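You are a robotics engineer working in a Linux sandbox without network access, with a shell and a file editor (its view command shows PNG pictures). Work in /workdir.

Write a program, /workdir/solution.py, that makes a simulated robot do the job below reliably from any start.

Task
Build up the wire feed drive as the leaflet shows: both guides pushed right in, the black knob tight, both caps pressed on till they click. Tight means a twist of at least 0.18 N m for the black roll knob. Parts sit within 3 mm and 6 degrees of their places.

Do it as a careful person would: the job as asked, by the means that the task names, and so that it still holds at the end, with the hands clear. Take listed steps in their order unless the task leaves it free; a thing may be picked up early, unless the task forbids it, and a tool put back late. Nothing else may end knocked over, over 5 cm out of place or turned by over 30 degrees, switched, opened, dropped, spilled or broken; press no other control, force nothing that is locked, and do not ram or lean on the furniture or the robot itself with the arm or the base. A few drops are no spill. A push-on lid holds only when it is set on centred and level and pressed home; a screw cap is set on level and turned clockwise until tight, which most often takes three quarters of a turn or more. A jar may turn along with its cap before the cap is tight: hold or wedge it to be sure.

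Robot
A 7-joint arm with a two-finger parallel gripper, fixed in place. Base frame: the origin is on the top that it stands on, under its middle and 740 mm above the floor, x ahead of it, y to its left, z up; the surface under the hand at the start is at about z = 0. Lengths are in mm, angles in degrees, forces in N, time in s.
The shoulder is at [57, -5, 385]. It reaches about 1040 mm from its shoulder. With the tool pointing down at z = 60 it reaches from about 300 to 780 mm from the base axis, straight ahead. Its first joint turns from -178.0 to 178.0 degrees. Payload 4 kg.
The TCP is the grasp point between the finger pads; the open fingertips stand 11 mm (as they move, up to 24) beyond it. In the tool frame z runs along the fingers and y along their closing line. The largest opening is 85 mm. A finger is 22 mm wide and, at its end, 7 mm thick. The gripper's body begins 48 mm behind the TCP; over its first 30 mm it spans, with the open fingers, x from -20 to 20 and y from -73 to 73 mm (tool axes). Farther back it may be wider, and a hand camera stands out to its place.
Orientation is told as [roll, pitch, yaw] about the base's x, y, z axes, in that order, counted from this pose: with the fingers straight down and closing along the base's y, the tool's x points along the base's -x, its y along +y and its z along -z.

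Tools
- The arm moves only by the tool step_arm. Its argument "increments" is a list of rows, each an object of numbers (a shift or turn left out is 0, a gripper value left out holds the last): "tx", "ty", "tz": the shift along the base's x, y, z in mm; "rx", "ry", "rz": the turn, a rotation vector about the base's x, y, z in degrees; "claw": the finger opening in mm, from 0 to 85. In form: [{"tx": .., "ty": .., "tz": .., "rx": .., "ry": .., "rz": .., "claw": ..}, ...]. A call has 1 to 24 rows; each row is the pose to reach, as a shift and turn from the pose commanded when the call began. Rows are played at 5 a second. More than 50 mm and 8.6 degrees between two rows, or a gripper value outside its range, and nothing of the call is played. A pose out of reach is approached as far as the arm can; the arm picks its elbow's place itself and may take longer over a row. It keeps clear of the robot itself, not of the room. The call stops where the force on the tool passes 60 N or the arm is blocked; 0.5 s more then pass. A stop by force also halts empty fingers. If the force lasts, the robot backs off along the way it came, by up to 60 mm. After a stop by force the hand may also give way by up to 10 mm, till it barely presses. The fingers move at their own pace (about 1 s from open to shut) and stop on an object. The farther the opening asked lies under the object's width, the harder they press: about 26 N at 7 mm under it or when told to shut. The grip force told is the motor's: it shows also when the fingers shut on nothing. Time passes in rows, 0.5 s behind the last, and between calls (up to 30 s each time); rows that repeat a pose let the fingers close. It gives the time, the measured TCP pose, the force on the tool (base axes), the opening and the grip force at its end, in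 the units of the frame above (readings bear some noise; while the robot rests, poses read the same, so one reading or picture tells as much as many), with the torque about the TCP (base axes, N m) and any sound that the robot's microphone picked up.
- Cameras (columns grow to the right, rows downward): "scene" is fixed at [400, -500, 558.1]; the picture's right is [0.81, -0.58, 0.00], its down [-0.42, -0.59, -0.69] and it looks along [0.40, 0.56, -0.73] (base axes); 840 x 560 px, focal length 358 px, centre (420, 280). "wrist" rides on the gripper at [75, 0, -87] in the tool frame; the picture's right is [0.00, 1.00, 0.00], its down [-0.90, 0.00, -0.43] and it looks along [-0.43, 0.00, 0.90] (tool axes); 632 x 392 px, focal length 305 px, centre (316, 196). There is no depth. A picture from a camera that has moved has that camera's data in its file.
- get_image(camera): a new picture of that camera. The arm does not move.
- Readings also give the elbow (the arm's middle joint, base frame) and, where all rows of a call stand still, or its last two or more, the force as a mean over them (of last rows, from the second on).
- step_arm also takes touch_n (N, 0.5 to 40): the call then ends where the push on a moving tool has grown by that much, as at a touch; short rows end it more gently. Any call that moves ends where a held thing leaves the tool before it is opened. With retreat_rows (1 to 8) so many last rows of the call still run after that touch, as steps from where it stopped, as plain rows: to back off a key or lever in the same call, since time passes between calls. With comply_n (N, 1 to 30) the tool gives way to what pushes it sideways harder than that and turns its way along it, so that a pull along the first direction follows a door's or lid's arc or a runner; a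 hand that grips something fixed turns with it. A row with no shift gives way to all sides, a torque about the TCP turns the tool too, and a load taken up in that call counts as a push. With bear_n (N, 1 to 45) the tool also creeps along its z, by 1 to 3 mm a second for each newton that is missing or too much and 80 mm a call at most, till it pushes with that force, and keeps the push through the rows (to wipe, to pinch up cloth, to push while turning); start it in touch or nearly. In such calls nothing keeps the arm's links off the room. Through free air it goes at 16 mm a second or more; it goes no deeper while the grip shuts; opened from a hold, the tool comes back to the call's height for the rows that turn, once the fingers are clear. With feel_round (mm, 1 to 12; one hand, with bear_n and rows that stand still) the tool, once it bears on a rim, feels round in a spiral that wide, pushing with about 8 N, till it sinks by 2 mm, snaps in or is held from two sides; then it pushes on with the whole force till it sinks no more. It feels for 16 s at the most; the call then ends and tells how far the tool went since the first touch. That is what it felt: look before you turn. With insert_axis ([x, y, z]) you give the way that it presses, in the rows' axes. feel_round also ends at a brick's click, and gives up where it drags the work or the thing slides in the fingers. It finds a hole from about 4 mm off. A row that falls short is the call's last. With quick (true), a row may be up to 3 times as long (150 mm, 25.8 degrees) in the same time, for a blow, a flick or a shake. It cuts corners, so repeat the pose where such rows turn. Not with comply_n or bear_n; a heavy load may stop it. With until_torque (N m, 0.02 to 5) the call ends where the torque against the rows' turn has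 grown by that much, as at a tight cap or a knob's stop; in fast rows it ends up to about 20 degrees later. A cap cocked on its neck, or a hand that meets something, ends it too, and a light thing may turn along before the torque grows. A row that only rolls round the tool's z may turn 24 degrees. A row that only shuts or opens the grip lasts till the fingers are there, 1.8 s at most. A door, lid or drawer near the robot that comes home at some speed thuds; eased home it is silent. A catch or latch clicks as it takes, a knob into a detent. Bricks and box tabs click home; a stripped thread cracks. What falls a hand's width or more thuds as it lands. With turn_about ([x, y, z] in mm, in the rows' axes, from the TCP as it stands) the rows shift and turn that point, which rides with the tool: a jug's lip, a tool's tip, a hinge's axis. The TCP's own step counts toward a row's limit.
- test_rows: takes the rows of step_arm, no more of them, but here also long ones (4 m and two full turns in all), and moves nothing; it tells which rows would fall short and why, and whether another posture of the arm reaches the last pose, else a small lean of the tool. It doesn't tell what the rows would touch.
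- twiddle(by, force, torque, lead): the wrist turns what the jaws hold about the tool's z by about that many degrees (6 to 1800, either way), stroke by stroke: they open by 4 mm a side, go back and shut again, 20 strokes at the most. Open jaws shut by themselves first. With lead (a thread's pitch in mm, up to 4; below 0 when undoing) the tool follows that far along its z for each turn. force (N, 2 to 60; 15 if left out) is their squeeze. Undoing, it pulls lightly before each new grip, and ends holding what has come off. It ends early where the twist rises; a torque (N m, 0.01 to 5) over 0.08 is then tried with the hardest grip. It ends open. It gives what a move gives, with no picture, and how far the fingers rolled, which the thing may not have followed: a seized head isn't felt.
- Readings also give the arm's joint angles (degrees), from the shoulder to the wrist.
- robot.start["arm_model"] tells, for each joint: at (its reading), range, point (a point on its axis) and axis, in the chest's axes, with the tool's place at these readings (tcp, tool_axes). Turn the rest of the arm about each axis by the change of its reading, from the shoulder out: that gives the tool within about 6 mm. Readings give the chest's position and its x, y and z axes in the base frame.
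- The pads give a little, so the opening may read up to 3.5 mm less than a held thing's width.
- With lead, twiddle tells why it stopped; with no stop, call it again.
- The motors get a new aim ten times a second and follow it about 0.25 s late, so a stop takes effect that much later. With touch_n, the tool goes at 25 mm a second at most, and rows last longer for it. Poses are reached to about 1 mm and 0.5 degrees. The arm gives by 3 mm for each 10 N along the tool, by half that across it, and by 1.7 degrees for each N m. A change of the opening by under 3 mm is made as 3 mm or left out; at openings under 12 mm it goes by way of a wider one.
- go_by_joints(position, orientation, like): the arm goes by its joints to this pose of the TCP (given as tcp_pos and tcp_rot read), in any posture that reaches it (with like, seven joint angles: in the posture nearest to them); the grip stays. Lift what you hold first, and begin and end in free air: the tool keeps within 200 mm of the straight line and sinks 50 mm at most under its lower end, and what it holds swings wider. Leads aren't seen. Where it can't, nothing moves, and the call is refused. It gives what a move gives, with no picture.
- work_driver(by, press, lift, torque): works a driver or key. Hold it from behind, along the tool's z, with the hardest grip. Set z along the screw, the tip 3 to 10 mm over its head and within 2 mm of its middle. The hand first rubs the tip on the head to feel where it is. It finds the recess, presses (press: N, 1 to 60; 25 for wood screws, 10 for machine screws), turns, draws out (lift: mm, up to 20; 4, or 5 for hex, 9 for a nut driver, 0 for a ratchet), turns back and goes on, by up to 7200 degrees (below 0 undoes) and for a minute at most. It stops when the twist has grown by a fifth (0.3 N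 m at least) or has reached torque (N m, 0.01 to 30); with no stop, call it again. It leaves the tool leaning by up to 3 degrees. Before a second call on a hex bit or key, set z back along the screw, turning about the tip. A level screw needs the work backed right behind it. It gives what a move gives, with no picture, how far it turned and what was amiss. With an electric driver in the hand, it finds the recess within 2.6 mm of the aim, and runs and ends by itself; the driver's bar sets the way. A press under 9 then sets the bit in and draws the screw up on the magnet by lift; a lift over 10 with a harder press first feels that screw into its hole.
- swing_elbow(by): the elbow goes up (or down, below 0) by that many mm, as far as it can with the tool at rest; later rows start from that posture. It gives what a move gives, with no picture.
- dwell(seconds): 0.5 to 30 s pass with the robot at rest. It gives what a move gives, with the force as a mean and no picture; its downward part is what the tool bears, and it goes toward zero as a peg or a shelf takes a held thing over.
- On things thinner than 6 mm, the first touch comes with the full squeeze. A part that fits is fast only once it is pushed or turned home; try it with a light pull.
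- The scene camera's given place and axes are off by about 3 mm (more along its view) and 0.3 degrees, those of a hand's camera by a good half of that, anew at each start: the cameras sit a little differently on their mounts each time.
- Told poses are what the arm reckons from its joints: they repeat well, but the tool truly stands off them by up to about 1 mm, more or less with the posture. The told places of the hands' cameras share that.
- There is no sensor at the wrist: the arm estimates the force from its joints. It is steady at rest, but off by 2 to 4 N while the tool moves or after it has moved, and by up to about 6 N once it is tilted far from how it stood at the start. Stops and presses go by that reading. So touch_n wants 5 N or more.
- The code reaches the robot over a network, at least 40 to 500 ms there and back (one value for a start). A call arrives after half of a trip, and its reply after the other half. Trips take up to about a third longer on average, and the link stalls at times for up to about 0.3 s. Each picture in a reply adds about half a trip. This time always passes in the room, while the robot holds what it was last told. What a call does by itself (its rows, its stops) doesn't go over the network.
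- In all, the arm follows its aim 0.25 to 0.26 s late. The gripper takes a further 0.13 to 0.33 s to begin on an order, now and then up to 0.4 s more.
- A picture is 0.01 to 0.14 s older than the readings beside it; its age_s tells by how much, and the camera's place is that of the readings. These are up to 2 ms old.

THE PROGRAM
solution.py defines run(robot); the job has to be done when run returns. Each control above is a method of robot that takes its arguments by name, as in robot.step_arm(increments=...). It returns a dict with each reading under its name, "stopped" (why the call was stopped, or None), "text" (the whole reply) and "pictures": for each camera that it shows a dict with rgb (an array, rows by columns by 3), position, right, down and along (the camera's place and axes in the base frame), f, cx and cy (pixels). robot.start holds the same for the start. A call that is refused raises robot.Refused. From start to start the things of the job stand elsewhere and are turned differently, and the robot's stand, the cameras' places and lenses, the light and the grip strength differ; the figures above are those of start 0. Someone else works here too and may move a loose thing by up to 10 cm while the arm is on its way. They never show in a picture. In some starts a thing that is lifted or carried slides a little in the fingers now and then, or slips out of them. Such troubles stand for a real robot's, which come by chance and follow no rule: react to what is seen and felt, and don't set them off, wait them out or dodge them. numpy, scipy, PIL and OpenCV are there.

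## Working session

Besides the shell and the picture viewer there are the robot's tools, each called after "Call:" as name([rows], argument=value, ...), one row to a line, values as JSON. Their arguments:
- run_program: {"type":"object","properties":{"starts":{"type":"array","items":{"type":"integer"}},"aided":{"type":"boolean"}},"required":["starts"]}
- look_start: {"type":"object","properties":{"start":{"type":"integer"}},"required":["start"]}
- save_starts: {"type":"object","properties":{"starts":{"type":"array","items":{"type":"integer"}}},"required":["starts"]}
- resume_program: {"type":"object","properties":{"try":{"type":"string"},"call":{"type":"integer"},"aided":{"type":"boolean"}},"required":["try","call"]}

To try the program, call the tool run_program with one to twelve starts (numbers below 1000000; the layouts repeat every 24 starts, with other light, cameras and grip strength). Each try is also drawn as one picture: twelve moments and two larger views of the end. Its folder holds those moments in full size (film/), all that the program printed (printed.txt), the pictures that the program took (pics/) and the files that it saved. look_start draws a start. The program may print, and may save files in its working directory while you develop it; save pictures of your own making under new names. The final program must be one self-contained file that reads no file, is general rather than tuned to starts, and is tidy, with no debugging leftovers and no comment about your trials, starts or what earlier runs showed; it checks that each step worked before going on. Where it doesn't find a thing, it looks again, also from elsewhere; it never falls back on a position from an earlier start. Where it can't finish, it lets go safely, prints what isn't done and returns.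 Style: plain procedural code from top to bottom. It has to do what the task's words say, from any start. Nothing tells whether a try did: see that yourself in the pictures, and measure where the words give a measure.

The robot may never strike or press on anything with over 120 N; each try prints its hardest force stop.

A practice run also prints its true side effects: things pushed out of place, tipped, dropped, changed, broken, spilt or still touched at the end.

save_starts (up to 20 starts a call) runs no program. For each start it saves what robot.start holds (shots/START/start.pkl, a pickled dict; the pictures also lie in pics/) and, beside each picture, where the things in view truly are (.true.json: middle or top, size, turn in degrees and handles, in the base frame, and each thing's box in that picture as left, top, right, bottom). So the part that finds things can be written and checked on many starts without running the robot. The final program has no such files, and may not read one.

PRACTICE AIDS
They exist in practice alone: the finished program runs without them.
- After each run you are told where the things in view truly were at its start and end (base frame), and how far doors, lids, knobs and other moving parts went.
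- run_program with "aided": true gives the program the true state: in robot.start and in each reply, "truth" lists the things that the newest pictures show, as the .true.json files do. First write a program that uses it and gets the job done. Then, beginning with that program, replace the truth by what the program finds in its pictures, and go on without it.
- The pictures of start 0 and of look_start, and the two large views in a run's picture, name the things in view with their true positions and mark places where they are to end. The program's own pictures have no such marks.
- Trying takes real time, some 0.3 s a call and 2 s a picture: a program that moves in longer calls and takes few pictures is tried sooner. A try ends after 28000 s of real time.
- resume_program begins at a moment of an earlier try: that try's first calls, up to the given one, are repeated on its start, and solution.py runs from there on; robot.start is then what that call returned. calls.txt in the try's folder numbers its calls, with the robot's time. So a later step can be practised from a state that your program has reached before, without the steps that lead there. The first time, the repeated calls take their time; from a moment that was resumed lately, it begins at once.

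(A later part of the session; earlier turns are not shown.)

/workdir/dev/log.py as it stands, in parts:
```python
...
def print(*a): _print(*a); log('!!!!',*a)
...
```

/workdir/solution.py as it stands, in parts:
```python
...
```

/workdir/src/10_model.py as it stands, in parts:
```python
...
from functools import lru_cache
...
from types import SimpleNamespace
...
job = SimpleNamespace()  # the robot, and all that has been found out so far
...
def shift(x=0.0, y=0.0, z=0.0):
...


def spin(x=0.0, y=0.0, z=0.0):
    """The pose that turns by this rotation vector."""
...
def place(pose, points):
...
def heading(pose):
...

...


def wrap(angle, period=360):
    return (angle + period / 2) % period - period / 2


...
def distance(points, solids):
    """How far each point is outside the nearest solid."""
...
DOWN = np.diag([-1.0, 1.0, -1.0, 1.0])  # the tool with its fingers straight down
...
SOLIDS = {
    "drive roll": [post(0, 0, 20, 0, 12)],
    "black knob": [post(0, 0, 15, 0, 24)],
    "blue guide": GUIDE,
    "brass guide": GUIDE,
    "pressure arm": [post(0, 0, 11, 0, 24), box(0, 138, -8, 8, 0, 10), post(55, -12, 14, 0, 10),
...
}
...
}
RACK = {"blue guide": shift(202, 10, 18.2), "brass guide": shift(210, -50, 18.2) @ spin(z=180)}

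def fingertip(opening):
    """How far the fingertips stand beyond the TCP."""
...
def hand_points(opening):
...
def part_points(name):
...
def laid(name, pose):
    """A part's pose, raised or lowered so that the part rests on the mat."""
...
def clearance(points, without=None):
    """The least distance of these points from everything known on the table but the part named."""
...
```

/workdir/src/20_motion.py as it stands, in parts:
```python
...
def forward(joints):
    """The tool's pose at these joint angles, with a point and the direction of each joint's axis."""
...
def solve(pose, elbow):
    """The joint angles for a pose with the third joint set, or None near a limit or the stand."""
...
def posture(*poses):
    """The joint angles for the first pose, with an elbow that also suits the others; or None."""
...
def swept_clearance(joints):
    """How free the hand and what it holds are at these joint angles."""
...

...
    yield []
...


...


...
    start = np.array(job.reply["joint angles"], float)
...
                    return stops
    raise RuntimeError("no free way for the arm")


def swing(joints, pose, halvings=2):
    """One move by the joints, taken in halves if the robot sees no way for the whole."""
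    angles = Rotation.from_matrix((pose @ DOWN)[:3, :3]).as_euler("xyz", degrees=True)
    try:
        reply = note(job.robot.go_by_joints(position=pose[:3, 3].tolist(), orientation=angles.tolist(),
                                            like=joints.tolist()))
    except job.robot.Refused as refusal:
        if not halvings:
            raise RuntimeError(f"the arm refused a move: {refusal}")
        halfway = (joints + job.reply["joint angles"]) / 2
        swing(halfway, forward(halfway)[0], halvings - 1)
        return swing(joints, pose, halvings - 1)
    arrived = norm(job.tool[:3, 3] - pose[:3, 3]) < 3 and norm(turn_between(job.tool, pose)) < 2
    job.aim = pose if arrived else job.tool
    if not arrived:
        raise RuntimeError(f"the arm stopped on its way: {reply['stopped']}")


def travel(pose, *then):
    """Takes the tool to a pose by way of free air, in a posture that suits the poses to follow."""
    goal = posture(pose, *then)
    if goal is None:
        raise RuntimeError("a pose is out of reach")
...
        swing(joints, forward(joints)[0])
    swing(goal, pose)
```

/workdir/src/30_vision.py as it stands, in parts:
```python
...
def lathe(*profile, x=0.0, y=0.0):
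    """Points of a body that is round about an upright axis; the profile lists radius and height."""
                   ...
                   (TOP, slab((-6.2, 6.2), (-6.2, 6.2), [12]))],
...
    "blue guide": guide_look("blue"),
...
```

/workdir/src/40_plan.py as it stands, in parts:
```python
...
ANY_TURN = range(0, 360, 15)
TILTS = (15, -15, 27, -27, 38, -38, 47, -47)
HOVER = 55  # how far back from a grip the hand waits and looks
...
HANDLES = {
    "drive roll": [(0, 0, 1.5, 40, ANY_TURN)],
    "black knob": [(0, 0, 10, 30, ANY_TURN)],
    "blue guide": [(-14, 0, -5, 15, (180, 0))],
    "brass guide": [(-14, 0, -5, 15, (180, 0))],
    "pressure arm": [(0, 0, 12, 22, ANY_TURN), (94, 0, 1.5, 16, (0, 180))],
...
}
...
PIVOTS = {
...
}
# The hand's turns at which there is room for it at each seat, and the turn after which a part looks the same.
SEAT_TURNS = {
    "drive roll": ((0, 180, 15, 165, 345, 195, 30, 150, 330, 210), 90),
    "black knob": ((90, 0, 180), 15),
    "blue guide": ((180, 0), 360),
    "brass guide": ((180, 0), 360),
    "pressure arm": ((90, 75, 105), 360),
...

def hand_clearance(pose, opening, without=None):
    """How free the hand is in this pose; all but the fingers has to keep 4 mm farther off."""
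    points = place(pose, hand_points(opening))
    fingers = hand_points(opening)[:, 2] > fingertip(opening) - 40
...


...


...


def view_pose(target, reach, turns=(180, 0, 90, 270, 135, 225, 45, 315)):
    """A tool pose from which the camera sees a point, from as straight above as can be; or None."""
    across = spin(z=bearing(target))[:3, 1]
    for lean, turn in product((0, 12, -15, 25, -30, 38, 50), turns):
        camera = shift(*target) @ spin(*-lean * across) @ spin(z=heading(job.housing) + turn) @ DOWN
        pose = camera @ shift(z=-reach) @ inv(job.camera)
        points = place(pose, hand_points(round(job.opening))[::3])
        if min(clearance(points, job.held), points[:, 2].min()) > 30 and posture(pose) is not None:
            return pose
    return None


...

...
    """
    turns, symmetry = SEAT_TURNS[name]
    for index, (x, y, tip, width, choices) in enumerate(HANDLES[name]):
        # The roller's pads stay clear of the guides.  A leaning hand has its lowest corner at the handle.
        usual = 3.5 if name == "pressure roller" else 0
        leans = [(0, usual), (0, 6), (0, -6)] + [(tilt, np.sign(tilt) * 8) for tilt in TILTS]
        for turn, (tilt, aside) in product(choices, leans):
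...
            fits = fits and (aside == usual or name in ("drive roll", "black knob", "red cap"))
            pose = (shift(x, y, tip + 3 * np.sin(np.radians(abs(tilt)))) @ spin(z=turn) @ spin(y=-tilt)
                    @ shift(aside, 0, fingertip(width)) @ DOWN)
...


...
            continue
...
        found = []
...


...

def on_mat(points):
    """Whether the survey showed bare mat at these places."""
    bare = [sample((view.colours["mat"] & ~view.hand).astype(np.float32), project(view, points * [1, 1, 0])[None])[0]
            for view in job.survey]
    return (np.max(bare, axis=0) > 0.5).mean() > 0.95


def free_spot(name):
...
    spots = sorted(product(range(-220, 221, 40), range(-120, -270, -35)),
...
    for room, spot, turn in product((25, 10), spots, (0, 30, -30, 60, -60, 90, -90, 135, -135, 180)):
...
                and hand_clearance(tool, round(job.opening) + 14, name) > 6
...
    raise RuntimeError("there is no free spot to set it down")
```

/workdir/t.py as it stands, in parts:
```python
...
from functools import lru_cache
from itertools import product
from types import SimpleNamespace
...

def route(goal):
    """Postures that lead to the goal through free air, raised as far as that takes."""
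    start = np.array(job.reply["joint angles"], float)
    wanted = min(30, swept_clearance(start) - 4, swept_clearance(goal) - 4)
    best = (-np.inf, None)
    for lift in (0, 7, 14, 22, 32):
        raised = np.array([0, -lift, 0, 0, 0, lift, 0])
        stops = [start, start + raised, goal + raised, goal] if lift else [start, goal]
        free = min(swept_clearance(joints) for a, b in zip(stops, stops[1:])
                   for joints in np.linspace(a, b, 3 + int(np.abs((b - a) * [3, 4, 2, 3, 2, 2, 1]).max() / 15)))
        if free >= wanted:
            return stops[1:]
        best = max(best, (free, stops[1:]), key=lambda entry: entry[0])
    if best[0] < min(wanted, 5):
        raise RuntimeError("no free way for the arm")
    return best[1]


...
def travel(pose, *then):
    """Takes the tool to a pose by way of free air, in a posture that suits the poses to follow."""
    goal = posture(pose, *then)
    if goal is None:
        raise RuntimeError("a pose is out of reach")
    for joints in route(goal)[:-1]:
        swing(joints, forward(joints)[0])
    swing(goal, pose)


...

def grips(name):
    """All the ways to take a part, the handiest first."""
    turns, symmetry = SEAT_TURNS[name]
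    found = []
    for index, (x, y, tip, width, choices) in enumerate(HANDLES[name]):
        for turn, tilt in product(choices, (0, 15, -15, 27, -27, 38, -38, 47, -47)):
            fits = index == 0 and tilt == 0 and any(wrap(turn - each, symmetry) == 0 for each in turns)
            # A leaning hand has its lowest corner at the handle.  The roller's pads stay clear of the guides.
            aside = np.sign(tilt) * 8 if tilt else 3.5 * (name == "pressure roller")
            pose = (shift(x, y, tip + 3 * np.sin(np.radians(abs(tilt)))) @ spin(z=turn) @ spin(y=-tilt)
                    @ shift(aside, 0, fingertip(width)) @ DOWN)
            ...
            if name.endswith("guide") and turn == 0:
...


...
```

View /workdir/v/a.png

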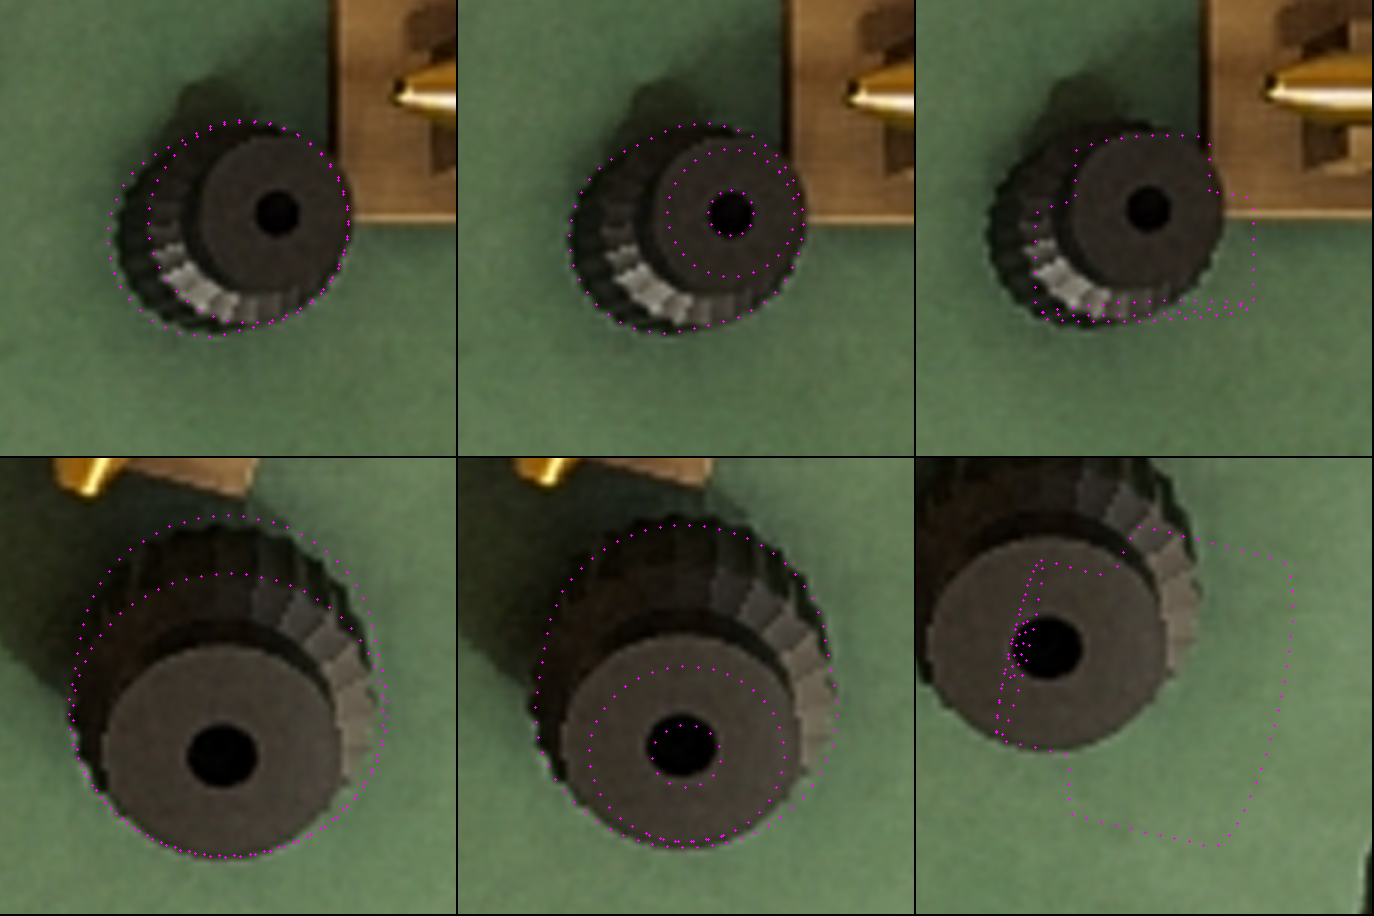

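```bash
cd /workdir && python - <<'E'
p='src/30_vision.py'; s=open(p).read()
s=s.replace('''    "black knob": [("even", lathe((14.6, 9), (14.6, 23))), ("plain", lathe((9, 0), (9, 9))), (TOP, lathe((14.2, 24))),
                   (UNDER, lathe((9, 0))), (UNDER, lathe((3.2, 0)))],''','''    "black knob": [("even", lathe((11, 7), (14.6, 10.5), (14.6, 23))), ("even", lathe((11, 0), (11, 7))),
                   (TOP, lathe((14.2, 24))), (UNDER, lathe((11, 0))), (UNDER, lathe((3.2, 0)))],''')
open(p,'w').write(s)

p='src/10_model.py'; s=open(p).read()
s=s.replace('''RACK = {"blue''','''TIPPED = {  # the other ways in which a part can come to lie
    "drive roll": [spin(x=90)], "pressure roller": [spin(x=90)], "tensioner": [spin(x=90)],
    "black knob": [spin(x=90), spin(x=180)], "red cap": [spin(x=90), spin(x=180)], "yellow cap": [spin(x=90), spin(x=180)],
    "pressure arm": [spin(y=1) @ spin(x=-90), spin(y=12) @ spin(x=90), spin(y=-7) @ spin(x=180)],
}
RACK = {"blue''')
s=s.replace('''def wrap(angle''','''def slant(pose):
    """The angle between a pose's z and the vertical."""
    return np.degrees(np.arccos(np.clip(pose[2, 2], -1, 1)))


def wrap(angle''')
open(p,'w').write(s)

p='src/20_motion.py'; s=open(p).read()
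a=s.index('def route(goal):'); b=s.index('def swing(')
s=s[:a]+'''def detours(start, goal, pose):
    """Postures by way of which the arm might get to its goal, the lowest and shortest first."""
    gap = job.tool[:3, 3] - pose[:3, 3]
    if job.held and gap[2] < -40:  # a part is carried low over the mat until it is beside the housing
        for share, extra in product(np.linspace(0.1, 1, 10), (0, 15)):
            foot = shift(*gap * [share, share, 1]) @ pose
            stops = [foot, shift(z=extra - gap[2]) @ foot, shift(z=extra) @ pose]
            yield [solve(stop, goal[2]) for stop in stops[:3 if extra else 2]]
    yield []
    for height in max(job.tool[2, 3], pose[2, 3]) + np.array([0, 25, 60, 110]):
        yield [solve(shift(z=height - end[2, 3]) @ end, joints[2])
               for end, joints in ((job.tool, start), (pose, goal)) if height - end[2, 3] > 3]
    for lift in (7, 14, 22, 32):
        yield [joints + [0, -lift, 0, 0, 0, lift, 0] for joints in (start, goal)]


def leg_is_free(start, end, wanted):
    """Whether the way between two postures is free; a short or upright one may be as tight as its ends."""
    if norm((forward(start)[0] - forward(end)[0])[:2]) < 5:
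        wanted = min(wanted, swept_clearance(start) - 3, swept_clearance(end) - 3)
    count = 3 + int(np.abs((end - start) * [3, 4, 2, 3, 2, 2, 1]).max() / 6)
    return all(swept_clearance(joints) > wanted for joints in np.linspace(end, start, count))


def route(goal, pose):
    """Postures that lead to the goal through free air."""
    start = np.array(job.reply["joint angles"], float)
    ends = min(swept_clearance(start), swept_clearance(goal))
    for wanted in (10, 4, ends - 3) if job.held else (np.clip(ends - 4, 10, 25), 8, ends - 3):
        for stops in detours(start, goal, pose):
            if all(stop is not None for stop in stops):
                if all(leg_is_free(a, b, wanted) for a, b in zip([start] + stops, stops + [goal])):
                    return stops
    raise RuntimeError("no free way for the arm")


'''+s[b:]
s=s.replace("for joints in route(goal)[:-1]:","for joints in route(goal, pose):")
open(p,'w').write(s)

p='src/40_plan.py'; s=open(p).read()
s=s.replace('''# The hand's turns at which there is room''','''# Where a tipped part is taken to turn it over: x, the heights between which it is that wide, and the hand's turns.
PIVOTS = {
    "drive roll": (0, 0, 12, 40, ANY_TURN), "pressure roller": (0, 0, 12, 30, ANY_TURN),
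    "red cap": (0, 0, 13, 22, ANY_TURN), "yellow cap": (0, 0, 13, 18, ANY_TURN), "black knob": (0, 11, 23, 30, ANY_TURN),
    "pressure arm": (127, 14, 39, 22, (90, 270)), "tensioner": (0, 0, 20, 18, (90, 270)),
}
# The hand's turns at which there is room''')
a=s.index('def hand_clearance('); b=s.index('def view_pose(')
s=s[:a]+'''def hand_clearance(pose, opening, without=None):
    """How free the hand is in this pose; all but the fingers has to keep 4 mm farther off."""
    points = place(pose, hand_points(opening))
    fingers = hand_points(opening)[:, 2] > fingertip(opening) - 40
    return min(clearance(points[fingers], without), clearance(points[~fingers], without) - 4)


def headroom(pose, opening):
    """How far the fingers are over the mat; the rest of the hand has to keep 11 mm higher."""
    points = hand_points(opening)
    return (points @ pose[2, :3] + pose[2, 3] - 11 * (points[:, 2] < fingertip(opening) - 40)).min()


def spares(name, grip):
    """Whether the hand meets the part with its pads alone."""
    return distance(place(grip.pose, hand_points(grip.width)), SOLIDS[name]).min() > -0.3


'''+s[b:]
a=s.index('def grips(name):'); b=s.index('def on_mat(')
s=s[:a]+'''def plain_grips(name, part):
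    """The ways to take a part from above.

    A grip's tier counts the times that the part has to be set down and taken again; rest is how it then lies.
    """
    turns, symmetry = SEAT_TURNS[name]
    for index, (x, y, tip, width, choices) in enumerate(HANDLES[name]):
        # The roller's pads stay clear of the guides.  A leaning hand has its lowest corner at the handle.
        usual = 3.5 if name == "pressure roller" else 0
        leans = [(0, usual), (0, 6), (0, -6)] + [(tilt, np.sign(tilt) * 8) for tilt in TILTS]
        for turn, (tilt, aside) in product(choices, leans):
            fits = index == tilt == 0 and any(wrap(turn - each, symmetry) == 0 for each in turns) and slant(part) < 1
            fits = fits and (aside == usual or name in ("drive roll", "black knob", "red cap"))
            pose = (shift(x, y, tip + 3 * np.sin(np.radians(abs(tilt)))) @ spin(z=turn) @ spin(y=-tilt)
                    @ shift(aside, 0, fingertip(width)) @ DOWN)
            yield SimpleNamespace(pose=pose, turn=turn, width=width, tier=int(not fits), rest=laid(name, spin(z=90 - turn)),
                                  cost=index / 2 + 1.5 * (tilt == 0 and aside != usual) + 1.5 * (name in RACK and turn == 0))


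def righting_grips(name, part):
    """The ways to take a tipped part so that a turn about the closing line brings it nearer to upright."""
    x, low, high, width, turns = PIVOTS[name]
    spine = np.linspace((x, 0, low), (x, 0, high), high - low + 1)
    for turn, tilt, side in product(turns, (35, 45, 55, 70, 90, 110, 125, 135, 145, 165), (1, -1)):
        middle = shift(*spine.mean(0)) @ spin(z=turn) @ spin(y=side * tilt)
        if slant(part @ middle) > 58:
            continue
        rests = [(1 + abs(tumble) // 90, laid(name, spin(x=tumble) @ spin(z=90 - turn))) for tumble in (0, 90, -90, 180)]
        found = []
        for aside, depth in product((0, 4, -4, 8, -8), (8, 5, 2, -1, -4, -7)):
            pose = middle @ shift(aside, 0, fingertip(width) - depth) @ DOWN
            across, _, along = place(inv(pose), spine).T
            hold = ((np.abs(across) < 10) & (along < fingertip(width) - 1)).sum()
            if hold >= 4 and headroom(part @ pose, width) > 0.8:
                found += [SimpleNamespace(pose=pose, turn=turn, width=width, tier=tier, rest=rest, cost=6 / hold)
                          for tier, rest in rests if headroom(rest @ pose, width) > -2.5][:1]
        found.sort(key=lambda grip: (grip.tier, grip.cost))
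        yield from islice((grip for grip in found if spares(name, grip)), 1)


def choose_grip(name, part, tiers=4):
    """The best way to take a part that has this pose, or None."""
    grips = list(plain_grips(name, part))
    if slant(part) > 25 and name in PIVOTS:
        grips += righting_grips(name, part)
    grips = [grip for grip in grips if grip.tier < tiers and headroom(part @ grip.pose, grip.width) > 0.8]
    for grip in grips:
        grip.cost += 3.5 * grip.tier + slant(part @ grip.pose @ DOWN) / 30
    best, enough, wrist = None, 6.0, job.reply["joint angles"][6]
    for grip in sorted(grips, key=lambda each: each.cost):
        if best and best.worth > enough - grip.cost:
            break
        if not spares(name, grip):
            continue
        pose = part @ grip.pose
        for gap in (7, 3.5):
            grip.opening = round(grip.width + 2 * gap)
            grip.room = min(hand_clearance(pose @ shift(z=-back), grip.opening, name) for back in (0, 25, HOVER))
            if grip.room > 3.5:
                break
        grip.worth = min(grip.room, gap, enough) - grip.cost - 2 * max(0, 1.5 - grip.room)
        joints = posture(pose @ shift(z=-HOVER), pose) if best is None or grip.worth > best.worth else None
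        if joints is not None:
            grip.worth -= (abs(joints[6] - wrist) + 3 * abs(joints[2]) + 5 * max(0, 12 - abs(joints[5]))) / 600
            if best is None or grip.worth > best.worth:
                best = grip
    return best


'''+s[b:]
a=s.index('def free_spot(')
s=s[:a]+'''def free_spot(name):
    """A pose on the mat at which the held part can be left and then be taken with a better grip."""
    here = place(inv(job.housing) @ job.tool, job.in_hand[:3, 3])
    facing = heading(inv(job.housing) @ job.tool @ spin(z=-90))
    spots = sorted(product(range(-220, 221, 40), range(-120, -270, -35)),
                   key=lambda spot: norm(here[:2] - spot) + 0.8 * norm(np.add(spot, [0, 130])))
    margin = np.vstack([place(job.grip.rest, part_points(name)[::4]) + [x, y, 0] for x, y in product((-15, 15), repeat=2)])
    for room, spot, turn in product((25, 10), spots, (0, 30, -30, 60, -60, 90, -90, 135, -135, 180)):
        frame = job.housing @ shift(*spot) @ spin(z=facing + turn)
        frame[2, 3] = 0
        tool = frame @ job.grip.rest @ inv(job.in_hand)
        if (clearance(place(frame, margin), name) > room and on_mat(place(frame, margin))
                and hand_clearance(tool, round(job.opening) + 14, name) > 6
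                and posture(shift(z=30) @ tool, tool, tool @ shift(z=-HOVER)) is not None):
            grip = choose_grip(name, frame @ job.grip.rest, tiers=max(job.grip.tier, 1))
            if grip and grip.room > 3:
                return frame @ job.grip.rest
    raise RuntimeError("there is no free spot to set it down")


'''
open(p,'w').write(s)
p='src/10_model.py'; s=open(p).read()
s=s.replace("from itertools import product","from itertools import islice, product")
open(p,'w').write(s)
E
cat -A src/20_motion.py | tail -4
```

```text
        swing(joints, forward(joints)[0])$
    swing(goal, pose)$
$
$
```

```bash
cd /workdir && python - <<'E'
import re,glob,numpy as np
for f in sorted(glob.glob('runs/019_start*/log.txt')+glob.glob('runs/020_start*/log.txt')):
    L=open(f).read(); out=[]
    for m in re.finditer(r'^(PRESS_CAP|PUT_IN_BORE|PUSH_GUIDE) (\w+).*\n((?:  .*\n)*)',L,re.M):
        F=[(np.array(eval(x[2])),np.array(eval(x[0])),np.array(eval(x[1]))) for x in re.findall(r'move \{\} to (\[.*?\]) t\S+ H(\[.*?\]) F(\[.*?\])',m[3])]
        if not F: out.append(m[1][:6]+' -'); continue
        n=[np.linalg.norm(a) for a,_,_ in F]
        if m[1]=='PUT_IN_BORE': out.append(f"in {np.median(n):.0f}/{max(n):.0f}@{abs(F[-1][2][0]):.1f}")
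        elif m[1]=='PUSH_GUIDE': out.append(f"push {max(n):.0f}@{abs(F[-1][2][0]):.1f}")
        else: out.append(f"cap {max(n):.0f} d{np.linalg.norm(F[-1][1]-F[-1][2]):.0f}")
    print(f[5:16],*out,sep=' | ')
E
```

```text
019_start24 | in 8/13@65.9 | push 31@86.3 | in 7/11@65.7 | push 27@86.5 | cap 21 d13 | cap 24 d12
019_start25 | in 8/10@65.3 | push 25@86.7 | in 10/11@66.3 | push 32@86.9 | cap 22 d15 | cap 17 d10
019_start26 | in 9/12@65.4 | push 30@86.7 | in 12/13@65.8 | push 29@86.2 | cap 30 d20 | cap 28 d17
019_start27
020_start28 | in 9/12@65.7 | push 30@86.7 | in 14/15@65.6 | push 30@86.7 | cap 22 d13 | cap 22 d12
020_start29 | in 8/9@66.2 | push 30@86.7 | in 16/28@65.5 | push 32@86.7 | cap 23 d12 | cap 26 d12
020_start31 | in 9/11@65.8 | push 28@86.4 | in 12/19@66.2 | push 30@86.7 | cap 27 d17 | cap 28 d17
020_start32 | in 14/15@66.1 | push 29@86.9 | PUT_IN -
020_start37 | in 12/22@65.3 | push 27@86.5 | in 10/16@65.7 | push 27@86.5 | cap 21 d12 | cap 22 d12
020_start38 | in 7/13@65.8 | push 30@86.2 | in 12/25@65.6 | push 30@86.7 | PRESS_ - | cap 29 d12
020_start40 | in 7/21@64.6 | push 27@86.4 | in 13/18@64.4 | push 29@86.8 | cap 25 d15 | cap 15 d8
020_start44 | in 14/16@65.8 | push 31@86.3 | in 13/25@66.2 | push 26@86.9 | cap 28 d12
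```

```bash
cd /workdir && ls && wc -l src/*.py dev/*.py && cat build.sh mk.sh && cat src/10_model.py
```

```text
build.sh
dev
lay.py
m1.py
m2.py
m3.py
m4.py
m5.py
m6.py
meas.py
mk.sh
mont.py
pics
pk.py
runs
shots
solution.py
src
start0
t.py
v
   184 src/10_model.py
   179 src/20_motion.py
   299 src/30_vision.py
   165 src/40_plan.py
   140 src/50_find.py
   297 src/60_job.py
    43 dev/aid.py
    46 dev/cal.py
    28 dev/ds.py
    12 dev/e1.py
    15 dev/e2.py
    26 dev/e3.py
    35 dev/e4.py
    14 dev/e5.py
    27 dev/g1.py
    99 dev/lib0.py
    71 dev/log.py
    18 dev/plan_test.py
    12 dev/stats.py
    14 dev/t1.py
    15 dev/t10.py
    12 dev/t11.py
    11 dev/t12.py
    31 dev/t2.py
    11 dev/t3.py
    15 dev/t4.py
    17 dev/t5.py
    26 dev/t6.py
    28 dev/t7.py
    23 dev/t8.py
    12 dev/t9.py
    42 dev/x1.py
     6 dev/x2.py
    46 dev/x3.py
    61 dev/x4.py
  2080 total
#!/bin/bash
# build.sh [dev files]  -> solution.py
cat src/[1-9]*.py "$@" > solution.py; python -c "import ast;ast.parse(open('solution.py').read())"; wc -l solution.py
#!/bin/bash
# usage: mk.sh devfile...  -> runs offline
cat src/[1-9]*.py dev/aid.py dev/ds.py "$@" > t_$$.py && OMP_NUM_THREADS=1 OPENBLAS_NUM_THREADS=1 python t_$$.py; rm t_$$.py
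"""Builds up the wire feed drive as its leaflet shows, guided by the wrist camera.

Lengths are in mm, angles in degrees, poses are 4 x 4 matrices.  The housing's frame has its origin
on the table midway between the two labels, x from the blue to the yellow one, y toward the leaflet.
"""
from functools import lru_cache
from itertools import islice, product
from types import SimpleNamespace

import cv2
import numpy as np
from numpy.linalg import inv, norm
from scipy import ndimage
from scipy.optimize import least_squares
from scipy.spatial.transform import Rotation

job = SimpleNamespace()  # the robot, and all that has been found out so far


# ---------------------------------------------------------------- geometry

def shift(x=0.0, y=0.0, z=0.0):
    pose = np.eye(4)
    pose[:3, 3] = x, y, z
    return pose


def spin(x=0.0, y=0.0, z=0.0):
    """The pose that turns by this rotation vector."""
    pose = np.eye(4)
    pose[:3, :3] = cv2.Rodrigues(np.radians([x, y, z], dtype=float))[0]
    return pose


def place(pose, points):
    return np.asarray(points, float) @ pose[:3, :3].T + pose[:3, 3]


def turn_between(start, end):
    """The rotation vector, in the base's axes, that leads from one pose to another."""
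    return Rotation.from_matrix(end[:3, :3] @ start[:3, :3].T).as_rotvec(degrees=True)


def heading(pose):
    return np.degrees(np.arctan2(pose[1, 0], pose[0, 0]))


def slant(pose):
    """The angle between a pose's z and the vertical."""
    return np.degrees(np.arccos(np.clip(pose[2, 2], -1, 1)))


def wrap(angle, period=360):
    return (angle + period / 2) % period - period / 2


def box(x0, x1, y0, y1, z0, z1):
    """A solid: its middle, its half sizes and the radius that rounds it in x and y."""
    return ((x0 + x1) / 2, (y0 + y1) / 2, (z0 + z1) / 2, (x1 - x0) / 2, (y1 - y0) / 2, (z1 - z0) / 2, 0)


def post(x, y, radius, z0, z1):
    return (x, y, (z0 + z1) / 2, 0, 0, (z1 - z0) / 2, radius)


def distance(points, solids):
    """How far each point is outside the nearest solid."""
    solids = np.array(solids, float)
    out = np.abs(points[:, None] - solids[:, :3]) - solids[:, 3:6]
    flat = norm(np.maximum(out[..., :2], 0), axis=2) + np.minimum(out[..., :2].max(2), 0) - solids[:, 6]
    up = out[..., 2]
    return (np.hypot(np.maximum(flat, 0), np.maximum(up, 0)) + np.minimum(np.maximum(flat, up), 0)).min(1)


def skin(solid, spacing):
    """Points on the surface of a solid."""
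    middle, half, radius = np.array(solid[:3]), np.array(solid[3:6], float), solid[6]
    half[:2] += radius
    ticks = [np.linspace(-1, 1, 1 + int(np.ceil(2 * size / spacing))) for size in half]
    grid = np.array(list(product(*ticks)))
    grid = grid[np.abs(grid).max(1) > 0.999]
    if radius:
        grid[:, :2] /= np.maximum(norm(grid[:, :2], axis=1, keepdims=True), 1)
    return middle + grid * half


# ---------------------------------------------------------------- the hand and the things

DOWN = np.diag([-1.0, 1.0, -1.0, 1.0])  # the tool with its fingers straight down
FIRST_AXIS = np.array([60.0, 0.0])
STAND = [box(-110, 130, -130, 220, 0, 105), post(-55, 175, 45, 0, 1200)]

HOUSING = [
    box(-82, 92, -52, 50, 54, 62), box(-30, 30, -51, 10, 0, 54), box(-113, -30, -45, 4, 0, 54),
    box(82, 92, -51, 49, 0, 54), box(90, 108, -51, 49, 0, 7), box(-82, -72, 0, 49, 0, 54), box(-102, -80, 10, 49, 0, 7),
    box(-52, -28, -10, 10, 0, 89), box(28, 52, -10, 10, 0, 89),
    post(0, -20.5, 11, 0, 72), post(0, -20.5, 8.5, 0, 84), post(0, -20.5, 3, 0, 96),
    post(-55, 32, 5, 0, 95), post(72, -32, 8, 0, 84), post(72, -32, 4, 0, 103),
]
SURROUNDINGS = [  # the guides' rack, the other job's things and the wall, in the housing's frame
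    box(168, 244, -67, 27, 0, 7), box(325, 450, -150, 150, 0, 50), box(450, 900, -150, 150, 0, 170),
    box(-900, 900, 270, 900, 0, 2000),
]
LEAFLET = [box(-215, 215, 0, 150, -80, 300)]  # in the frame of its face, which leans back
GUIDE = [box(-24, 0, -7.5, 7.5, -7.5, 7.5), box(0, 28, -5, 5, -5, 5), box(28, 36, -3.5, 3.5, -3.5, 3.5)]
SOLIDS = {
    "drive roll": [post(0, 0, 20, 0, 12)],
    "black knob": [post(0, 0, 15, 0, 24)],
    "blue guide": GUIDE,
    "brass guide": GUIDE,
    "pressure arm": [post(0, 0, 11, 0, 24), box(0, 138, -8, 8, 0, 10), post(55, -12, 14, 0, 10),
                     post(55, -16.5, 5, 0, 32), box(116, 138, -8, 8, 0, 39)],
    "red cap": [post(0, 0, 11, 0, 16)],
    "pressure roller": [post(0, 0, 15, 0, 12)],
    "yellow cap": [post(0, 0, 9, 0, 16)],
    "tensioner": [post(0, 0, 9, 0, 20), box(0, 74, -3, 3, 7, 13), box(74, 116, -10, 10, 0, 20)],
}
SEATS = {  # in the leaflet's order
    "drive roll": shift(0, -20.5, 72),
    "black knob": shift(0, -20.5, 84),
    "blue guide": shift(-52, 0, 78),
    "brass guide": shift(52, 0, 78) @ spin(z=180),
    "pressure arm": shift(-55, 32, 62),
    "red cap": shift(-55, 32, 86.5),
    "pressure roller": shift(0, 15.5, 72),
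    "yellow cap": shift(0, 15.5, 84.5),
    "tensioner": shift(72, -32, 84) @ spin(z=90),
}
TIPPED = {  # the other ways in which a part can come to lie
    "drive roll": [spin(x=90)], "pressure roller": [spin(x=90)], "tensioner": [spin(x=90)],
    "black knob": [spin(x=90), spin(x=180)], "red cap": [spin(x=90), spin(x=180)], "yellow cap": [spin(x=90), spin(x=180)],
    "pressure arm": [spin(y=1) @ spin(x=-90), spin(y=12) @ spin(x=90), spin(y=-7) @ spin(x=180)],
}
RACK = {"blue guide": shift(202, 10, 18.2), "brass guide": shift(210, -50, 18.2) @ spin(z=180)}


def fingertip(opening):
    """How far the fingertips stand beyond the TCP."""
    return np.interp(opening, [0, 20, 40, 60, 85], [24.2, 24.3, 22.3, 19.0, 11.0])


def hand_solids(opening):
    """The fingers and the rest of the hand, in the tool's frame."""
    half, tip = opening / 2, fingertip(opening)
    fingers, rest = [], [box(-20, 20, -75, 75, -90, -34), box(-31, 31, -38, 38, -100, -78),
                         post(0, 0, 40, -330, -98), box(-55, -30, -17, 17, -120, -82),
                         box(30, 100, -16, 16, -116, -83), box(35, 85, -45, 45, -170, -138)]
    for side in (1, -1):
        fingers.append(box(-11, 11, *sorted((side * half, side * (half + 7))), tip - 38, tip))
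        fingers.append(box(-7, 7, *sorted((side * half, side * (half + 13.5))), tip - 46, tip - 6))
        rest.append(box(-20, 20, *sorted((side * half, side * (half + 31))), tip - 70, tip - 44))
    return fingers, rest


@lru_cache(None)
def hand_points(opening):
    fingers, rest = hand_solids(opening)
    return np.vstack([skin(solid, 3.5) for solid in fingers] + [skin(solid, 14) for solid in rest])


@lru_cache(None)
def part_points(name):
    return np.vstack([skin(solid, 6) for solid in SOLIDS[name]])


def laid(name, pose):
    """A part's pose, raised or lowered so that the part rests on the mat."""
    return shift(z=-place(pose, part_points(name))[:, 2].min()) @ pose


def clearance(points, without=None):
    """The least distance of these points from everything known on the table but the part named."""
    things = [(np.eye(4), STAND)] + [(pose, LEAFLET) for pose in job.leaflets]
    if job.housing is not None:
        things.append((job.housing, SURROUNDINGS))
    least = min(distance(place(inv(pose), points), solids).min() for pose, solids in things)
    low = points[points[:, 2] < 145]
    if len(low) and job.housing is not None:
        things = [(job.housing, HOUSING)]
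        things += [(pose, SOLIDS[name]) for name, pose in job.parts.items() if name != without]
        least = min(least, *(distance(place(inv(pose), low), solids).min() for pose, solids in things))
    return least
```

```bash
cd /workdir && cat src/20_motion.py
```

```text
# ---------------------------------------------------------------- moving the arm

def forward(joints):
    """The tool's pose at these joint angles, with a point and the direction of each joint's axis."""
    model = job.arm_model
    chain, points, axes = shift(*job.chest), [], []
    for point, axis, angle in zip(np.array(model["point"]), np.array(model["axis"]), joints - model["at"]):
        points.append(place(chain, point))
        axes.append(chain[:3, :3] @ axis)
        chain = chain @ shift(*point) @ spin(*axis * angle) @ shift(*-point)
    tool = shift(*model["tcp"])
    tool[:3, :3] = np.transpose(model["tool_axes"])
    return chain @ tool, np.array(points), np.array(axes)


def bearing(point):
    """The direction in which the arm reaches for a point."""
    return np.degrees(np.arctan2(*(point[:2] - FIRST_AXIS)[::-1]))


def solve(pose, elbow):
    """The joint angles for a pose with the third joint set, or None near a limit or the stand."""
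    reach = bearing(place(pose, [0, 0, -310]))
    joints = np.array([reach + 0.5 * elbow, 45, elbow, 85, 0, 50, heading(pose) - reach])
    free = [0, 1, 3, 4, 5, 6]
    for _ in range(30):
        tool, points, axes = forward(joints)
        miss = np.r_[pose[:3, 3] - tool[:3, 3], 300 * np.radians(turn_between(tool, pose))]
        if norm(miss) < 0.5:
            joints = wrap(joints)
            inside = np.all(np.abs(joints) < [165, 115, 165, 141, 165, 110, 166]) and joints[3] > 20
            links = np.linspace(points[[1, 3]], points[[3, 5]], 6).reshape(-1, 3)
            return joints if inside and distance(links, STAND).min() > 75 else None
        slope = np.r_[np.cross(axes, tool[:3, 3] - points).T, 300 * axes.T][:, free]
        step = np.degrees(slope.T @ np.linalg.solve(slope @ slope.T + 100 * np.eye(6), miss))
        joints[free] += step * min(1, 20 / np.abs(step).max())
    return None


def posture(*poses):
    """The joint angles for the first pose, with an elbow that also suits the others; or None."""
    if any(norm(place(pose, [0, 0, -310]) - [*FIRST_AXIS, 385]) > 730 for pose in poses):
        return None
    for elbow in (0, -25, 25, -50, 50, -70, 70):
        joints = [solve(pose, elbow) for pose in poses]
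        if all(each is not None and abs(each[6] - joints[0][6]) < 90 for each in joints):
            return joints[0]
    return None


def note(reply):
    """Keeps the readings of a reply."""
    job.reply = reply
    job.tool = shift(*reply["tcp_pos"])
    job.tool[:3, :3] = Rotation.from_euler("xyz", reply["tcp_rot"], degrees=True).as_matrix()
    job.tool = job.tool @ DOWN
    job.opening = reply["grip_width"]
    job.clicked = job.clicked or "snap" in str(reply.get("heard"))
    if job.held and ("left the tool" in str(reply.get("stopped")) or job.opening < job.grip.width - 4):
        name, job.held, job.aim = job.held, None, job.tool
        job.lost[name] = place(job.tool @ job.in_hand, [0, 0, 0])
        raise RuntimeError("it slipped out of the fingers")
    return reply


def move(pose, claw=None, step=40, rest=1, **options):
    """Takes the tool straight to a pose, in rows of the given length."""
    way, turn = pose[:3, 3] - job.aim[:3, 3], turn_between(job.aim, pose)
    count = int(np.clip(np.ceil(max(norm(way) / step, norm(turn) / 6)), 1, 24 - rest))
    rows = []
    for share in list(np.arange(1, count + 1) / count) + [1] * rest:
        rows.append(dict(zip(("tx", "ty", "tz", "rx", "ry", "rz"), map(float, np.r_[way, turn] * share))))
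        if claw is not None:
            rows[-1]["claw"] = float(claw)
    reply = note(job.robot.step_arm(increments=rows, **options))
    followed = not reply["stopped"] and "bear_n" not in options and norm(job.tool[:3, 3] - pose[:3, 3]) < 3
    job.aim = pose if followed else job.tool
    return reply


def set_claw(opening):
    move(job.aim, claw=opening, rest=2)


def press(way, force, most):
    """Pushes along a direction, giving way to side loads, up to a force, a distance or a click.

    Tells how far the tool has gone when the load is taken off again.
    """
    start, idle = job.tool, np.array(job.reply["force"])
    for _ in range(30):
        load, gone = job.reply["force"] - idle, job.tool[:3, 3] - start[:3, 3]
        push = -load @ way
        if push > force or gone @ way > most or job.clicked or norm(job.aim[:3, 3] - job.tool[:3, 3]) > 26:
            break
        aside = (load + push * way) / 2.5 - (gone - gone @ way * way) / 2
        aim = spin(*turn_between(job.tool, start)) @ job.aim
        aim[:3, 3] = job.aim[:3, 3] + aside + way * min(4.5, (force + 3 - push) / 2)
        if move(aim, step=2)["stopped"]:
            break
        job.aim = aim
    gone = job.tool[:3, 3] - start[:3, 3]
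    move(shift(*gone - way) @ start)
    return gone @ way


def swept_clearance(joints):
    """How free the hand and what it holds are at these joint angles."""
    points = hand_points(round(job.opening))[::3]
    if job.held:
        points = np.vstack([points, place(job.in_hand, part_points(job.held))])
    points = place(forward(joints)[0], points)
    return min(clearance(points, job.held), points[:, 2].min())


def detours(start, goal, pose):
    """Postures by way of which the arm might get to its goal, the lowest and shortest first."""
    gap = job.tool[:3, 3] - pose[:3, 3]
    if job.held and gap[2] < -40:  # a part is carried low over the mat until it is beside the housing
        for share, extra in product(np.linspace(0.1, 1, 10), (0, 15)):
            foot = shift(*gap * [share, share, 1]) @ pose
            stops = [foot, shift(z=extra - gap[2]) @ foot, shift(z=extra) @ pose]
            yield [solve(stop, goal[2]) for stop in stops[:3 if extra else 2]]
    yield []
    for height in max(job.tool[2, 3], pose[2, 3]) + np.array([0, 25, 60, 110]):
        yield [solve(shift(z=height - end[2, 3]) @ end, joints[2])
               for end, joints in ((job.tool, start), (pose, goal)) if height - end[2, 3] > 3]
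    for lift in (7, 14, 22, 32):
        yield [joints + [0, -lift, 0, 0, 0, lift, 0] for joints in (start, goal)]


def leg_is_free(start, end, wanted):
    """Whether the way between two postures is free; a short or upright one may be as tight as its ends."""
    if norm((forward(start)[0] - forward(end)[0])[:2]) < 5:
        wanted = min(wanted, swept_clearance(start) - 3, swept_clearance(end) - 3)
    count = 3 + int(np.abs((end - start) * [3, 4, 2, 3, 2, 2, 1]).max() / 6)
    return all(swept_clearance(joints) > wanted for joints in np.linspace(end, start, count))


def route(goal, pose):
    """Postures that lead to the goal through free air."""
    start = np.array(job.reply["joint angles"], float)
    ends = min(swept_clearance(start), swept_clearance(goal))
    for wanted in (10, 4, ends - 3) if job.held else (np.clip(ends - 4, 10, 25), 8, ends - 3):
        for stops in detours(start, goal, pose):
            if all(stop is not None for stop in stops):
                if all(leg_is_free(a, b, wanted) for a, b in zip([start] + stops, stops + [goal])):
                    return stops
    raise RuntimeError("no free way for the arm")


def swing(joints, pose, halvings=2):
    """One move by the joints, taken in halves if the robot sees no way for the whole."""
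    angles = Rotation.from_matrix((pose @ DOWN)[:3, :3]).as_euler("xyz", degrees=True)
    try:
        reply = note(job.robot.go_by_joints(position=pose[:3, 3].tolist(), orientation=angles.tolist(),
                                            like=joints.tolist()))
    except job.robot.Refused as refusal:
        if not halvings:
            raise RuntimeError(f"the arm refused a move: {refusal}")
        halfway = (joints + job.reply["joint angles"]) / 2
        swing(halfway, forward(halfway)[0], halvings - 1)
        return swing(joints, pose, halvings - 1)
    arrived = norm(job.tool[:3, 3] - pose[:3, 3]) < 3 and norm(turn_between(job.tool, pose)) < 2
    job.aim = pose if arrived else job.tool
    if not arrived:
        raise RuntimeError(f"the arm stopped on its way: {reply['stopped']}")


def travel(pose, *then):
    """Takes the tool to a pose by way of free air, in a posture that suits the poses to follow."""
    goal = posture(pose, *then)
    if goal is None:
        raise RuntimeError("a pose is out of reach")
    for joints in route(goal, pose):
        swing(joints, forward(joints)[0])
    swing(goal, pose)
```

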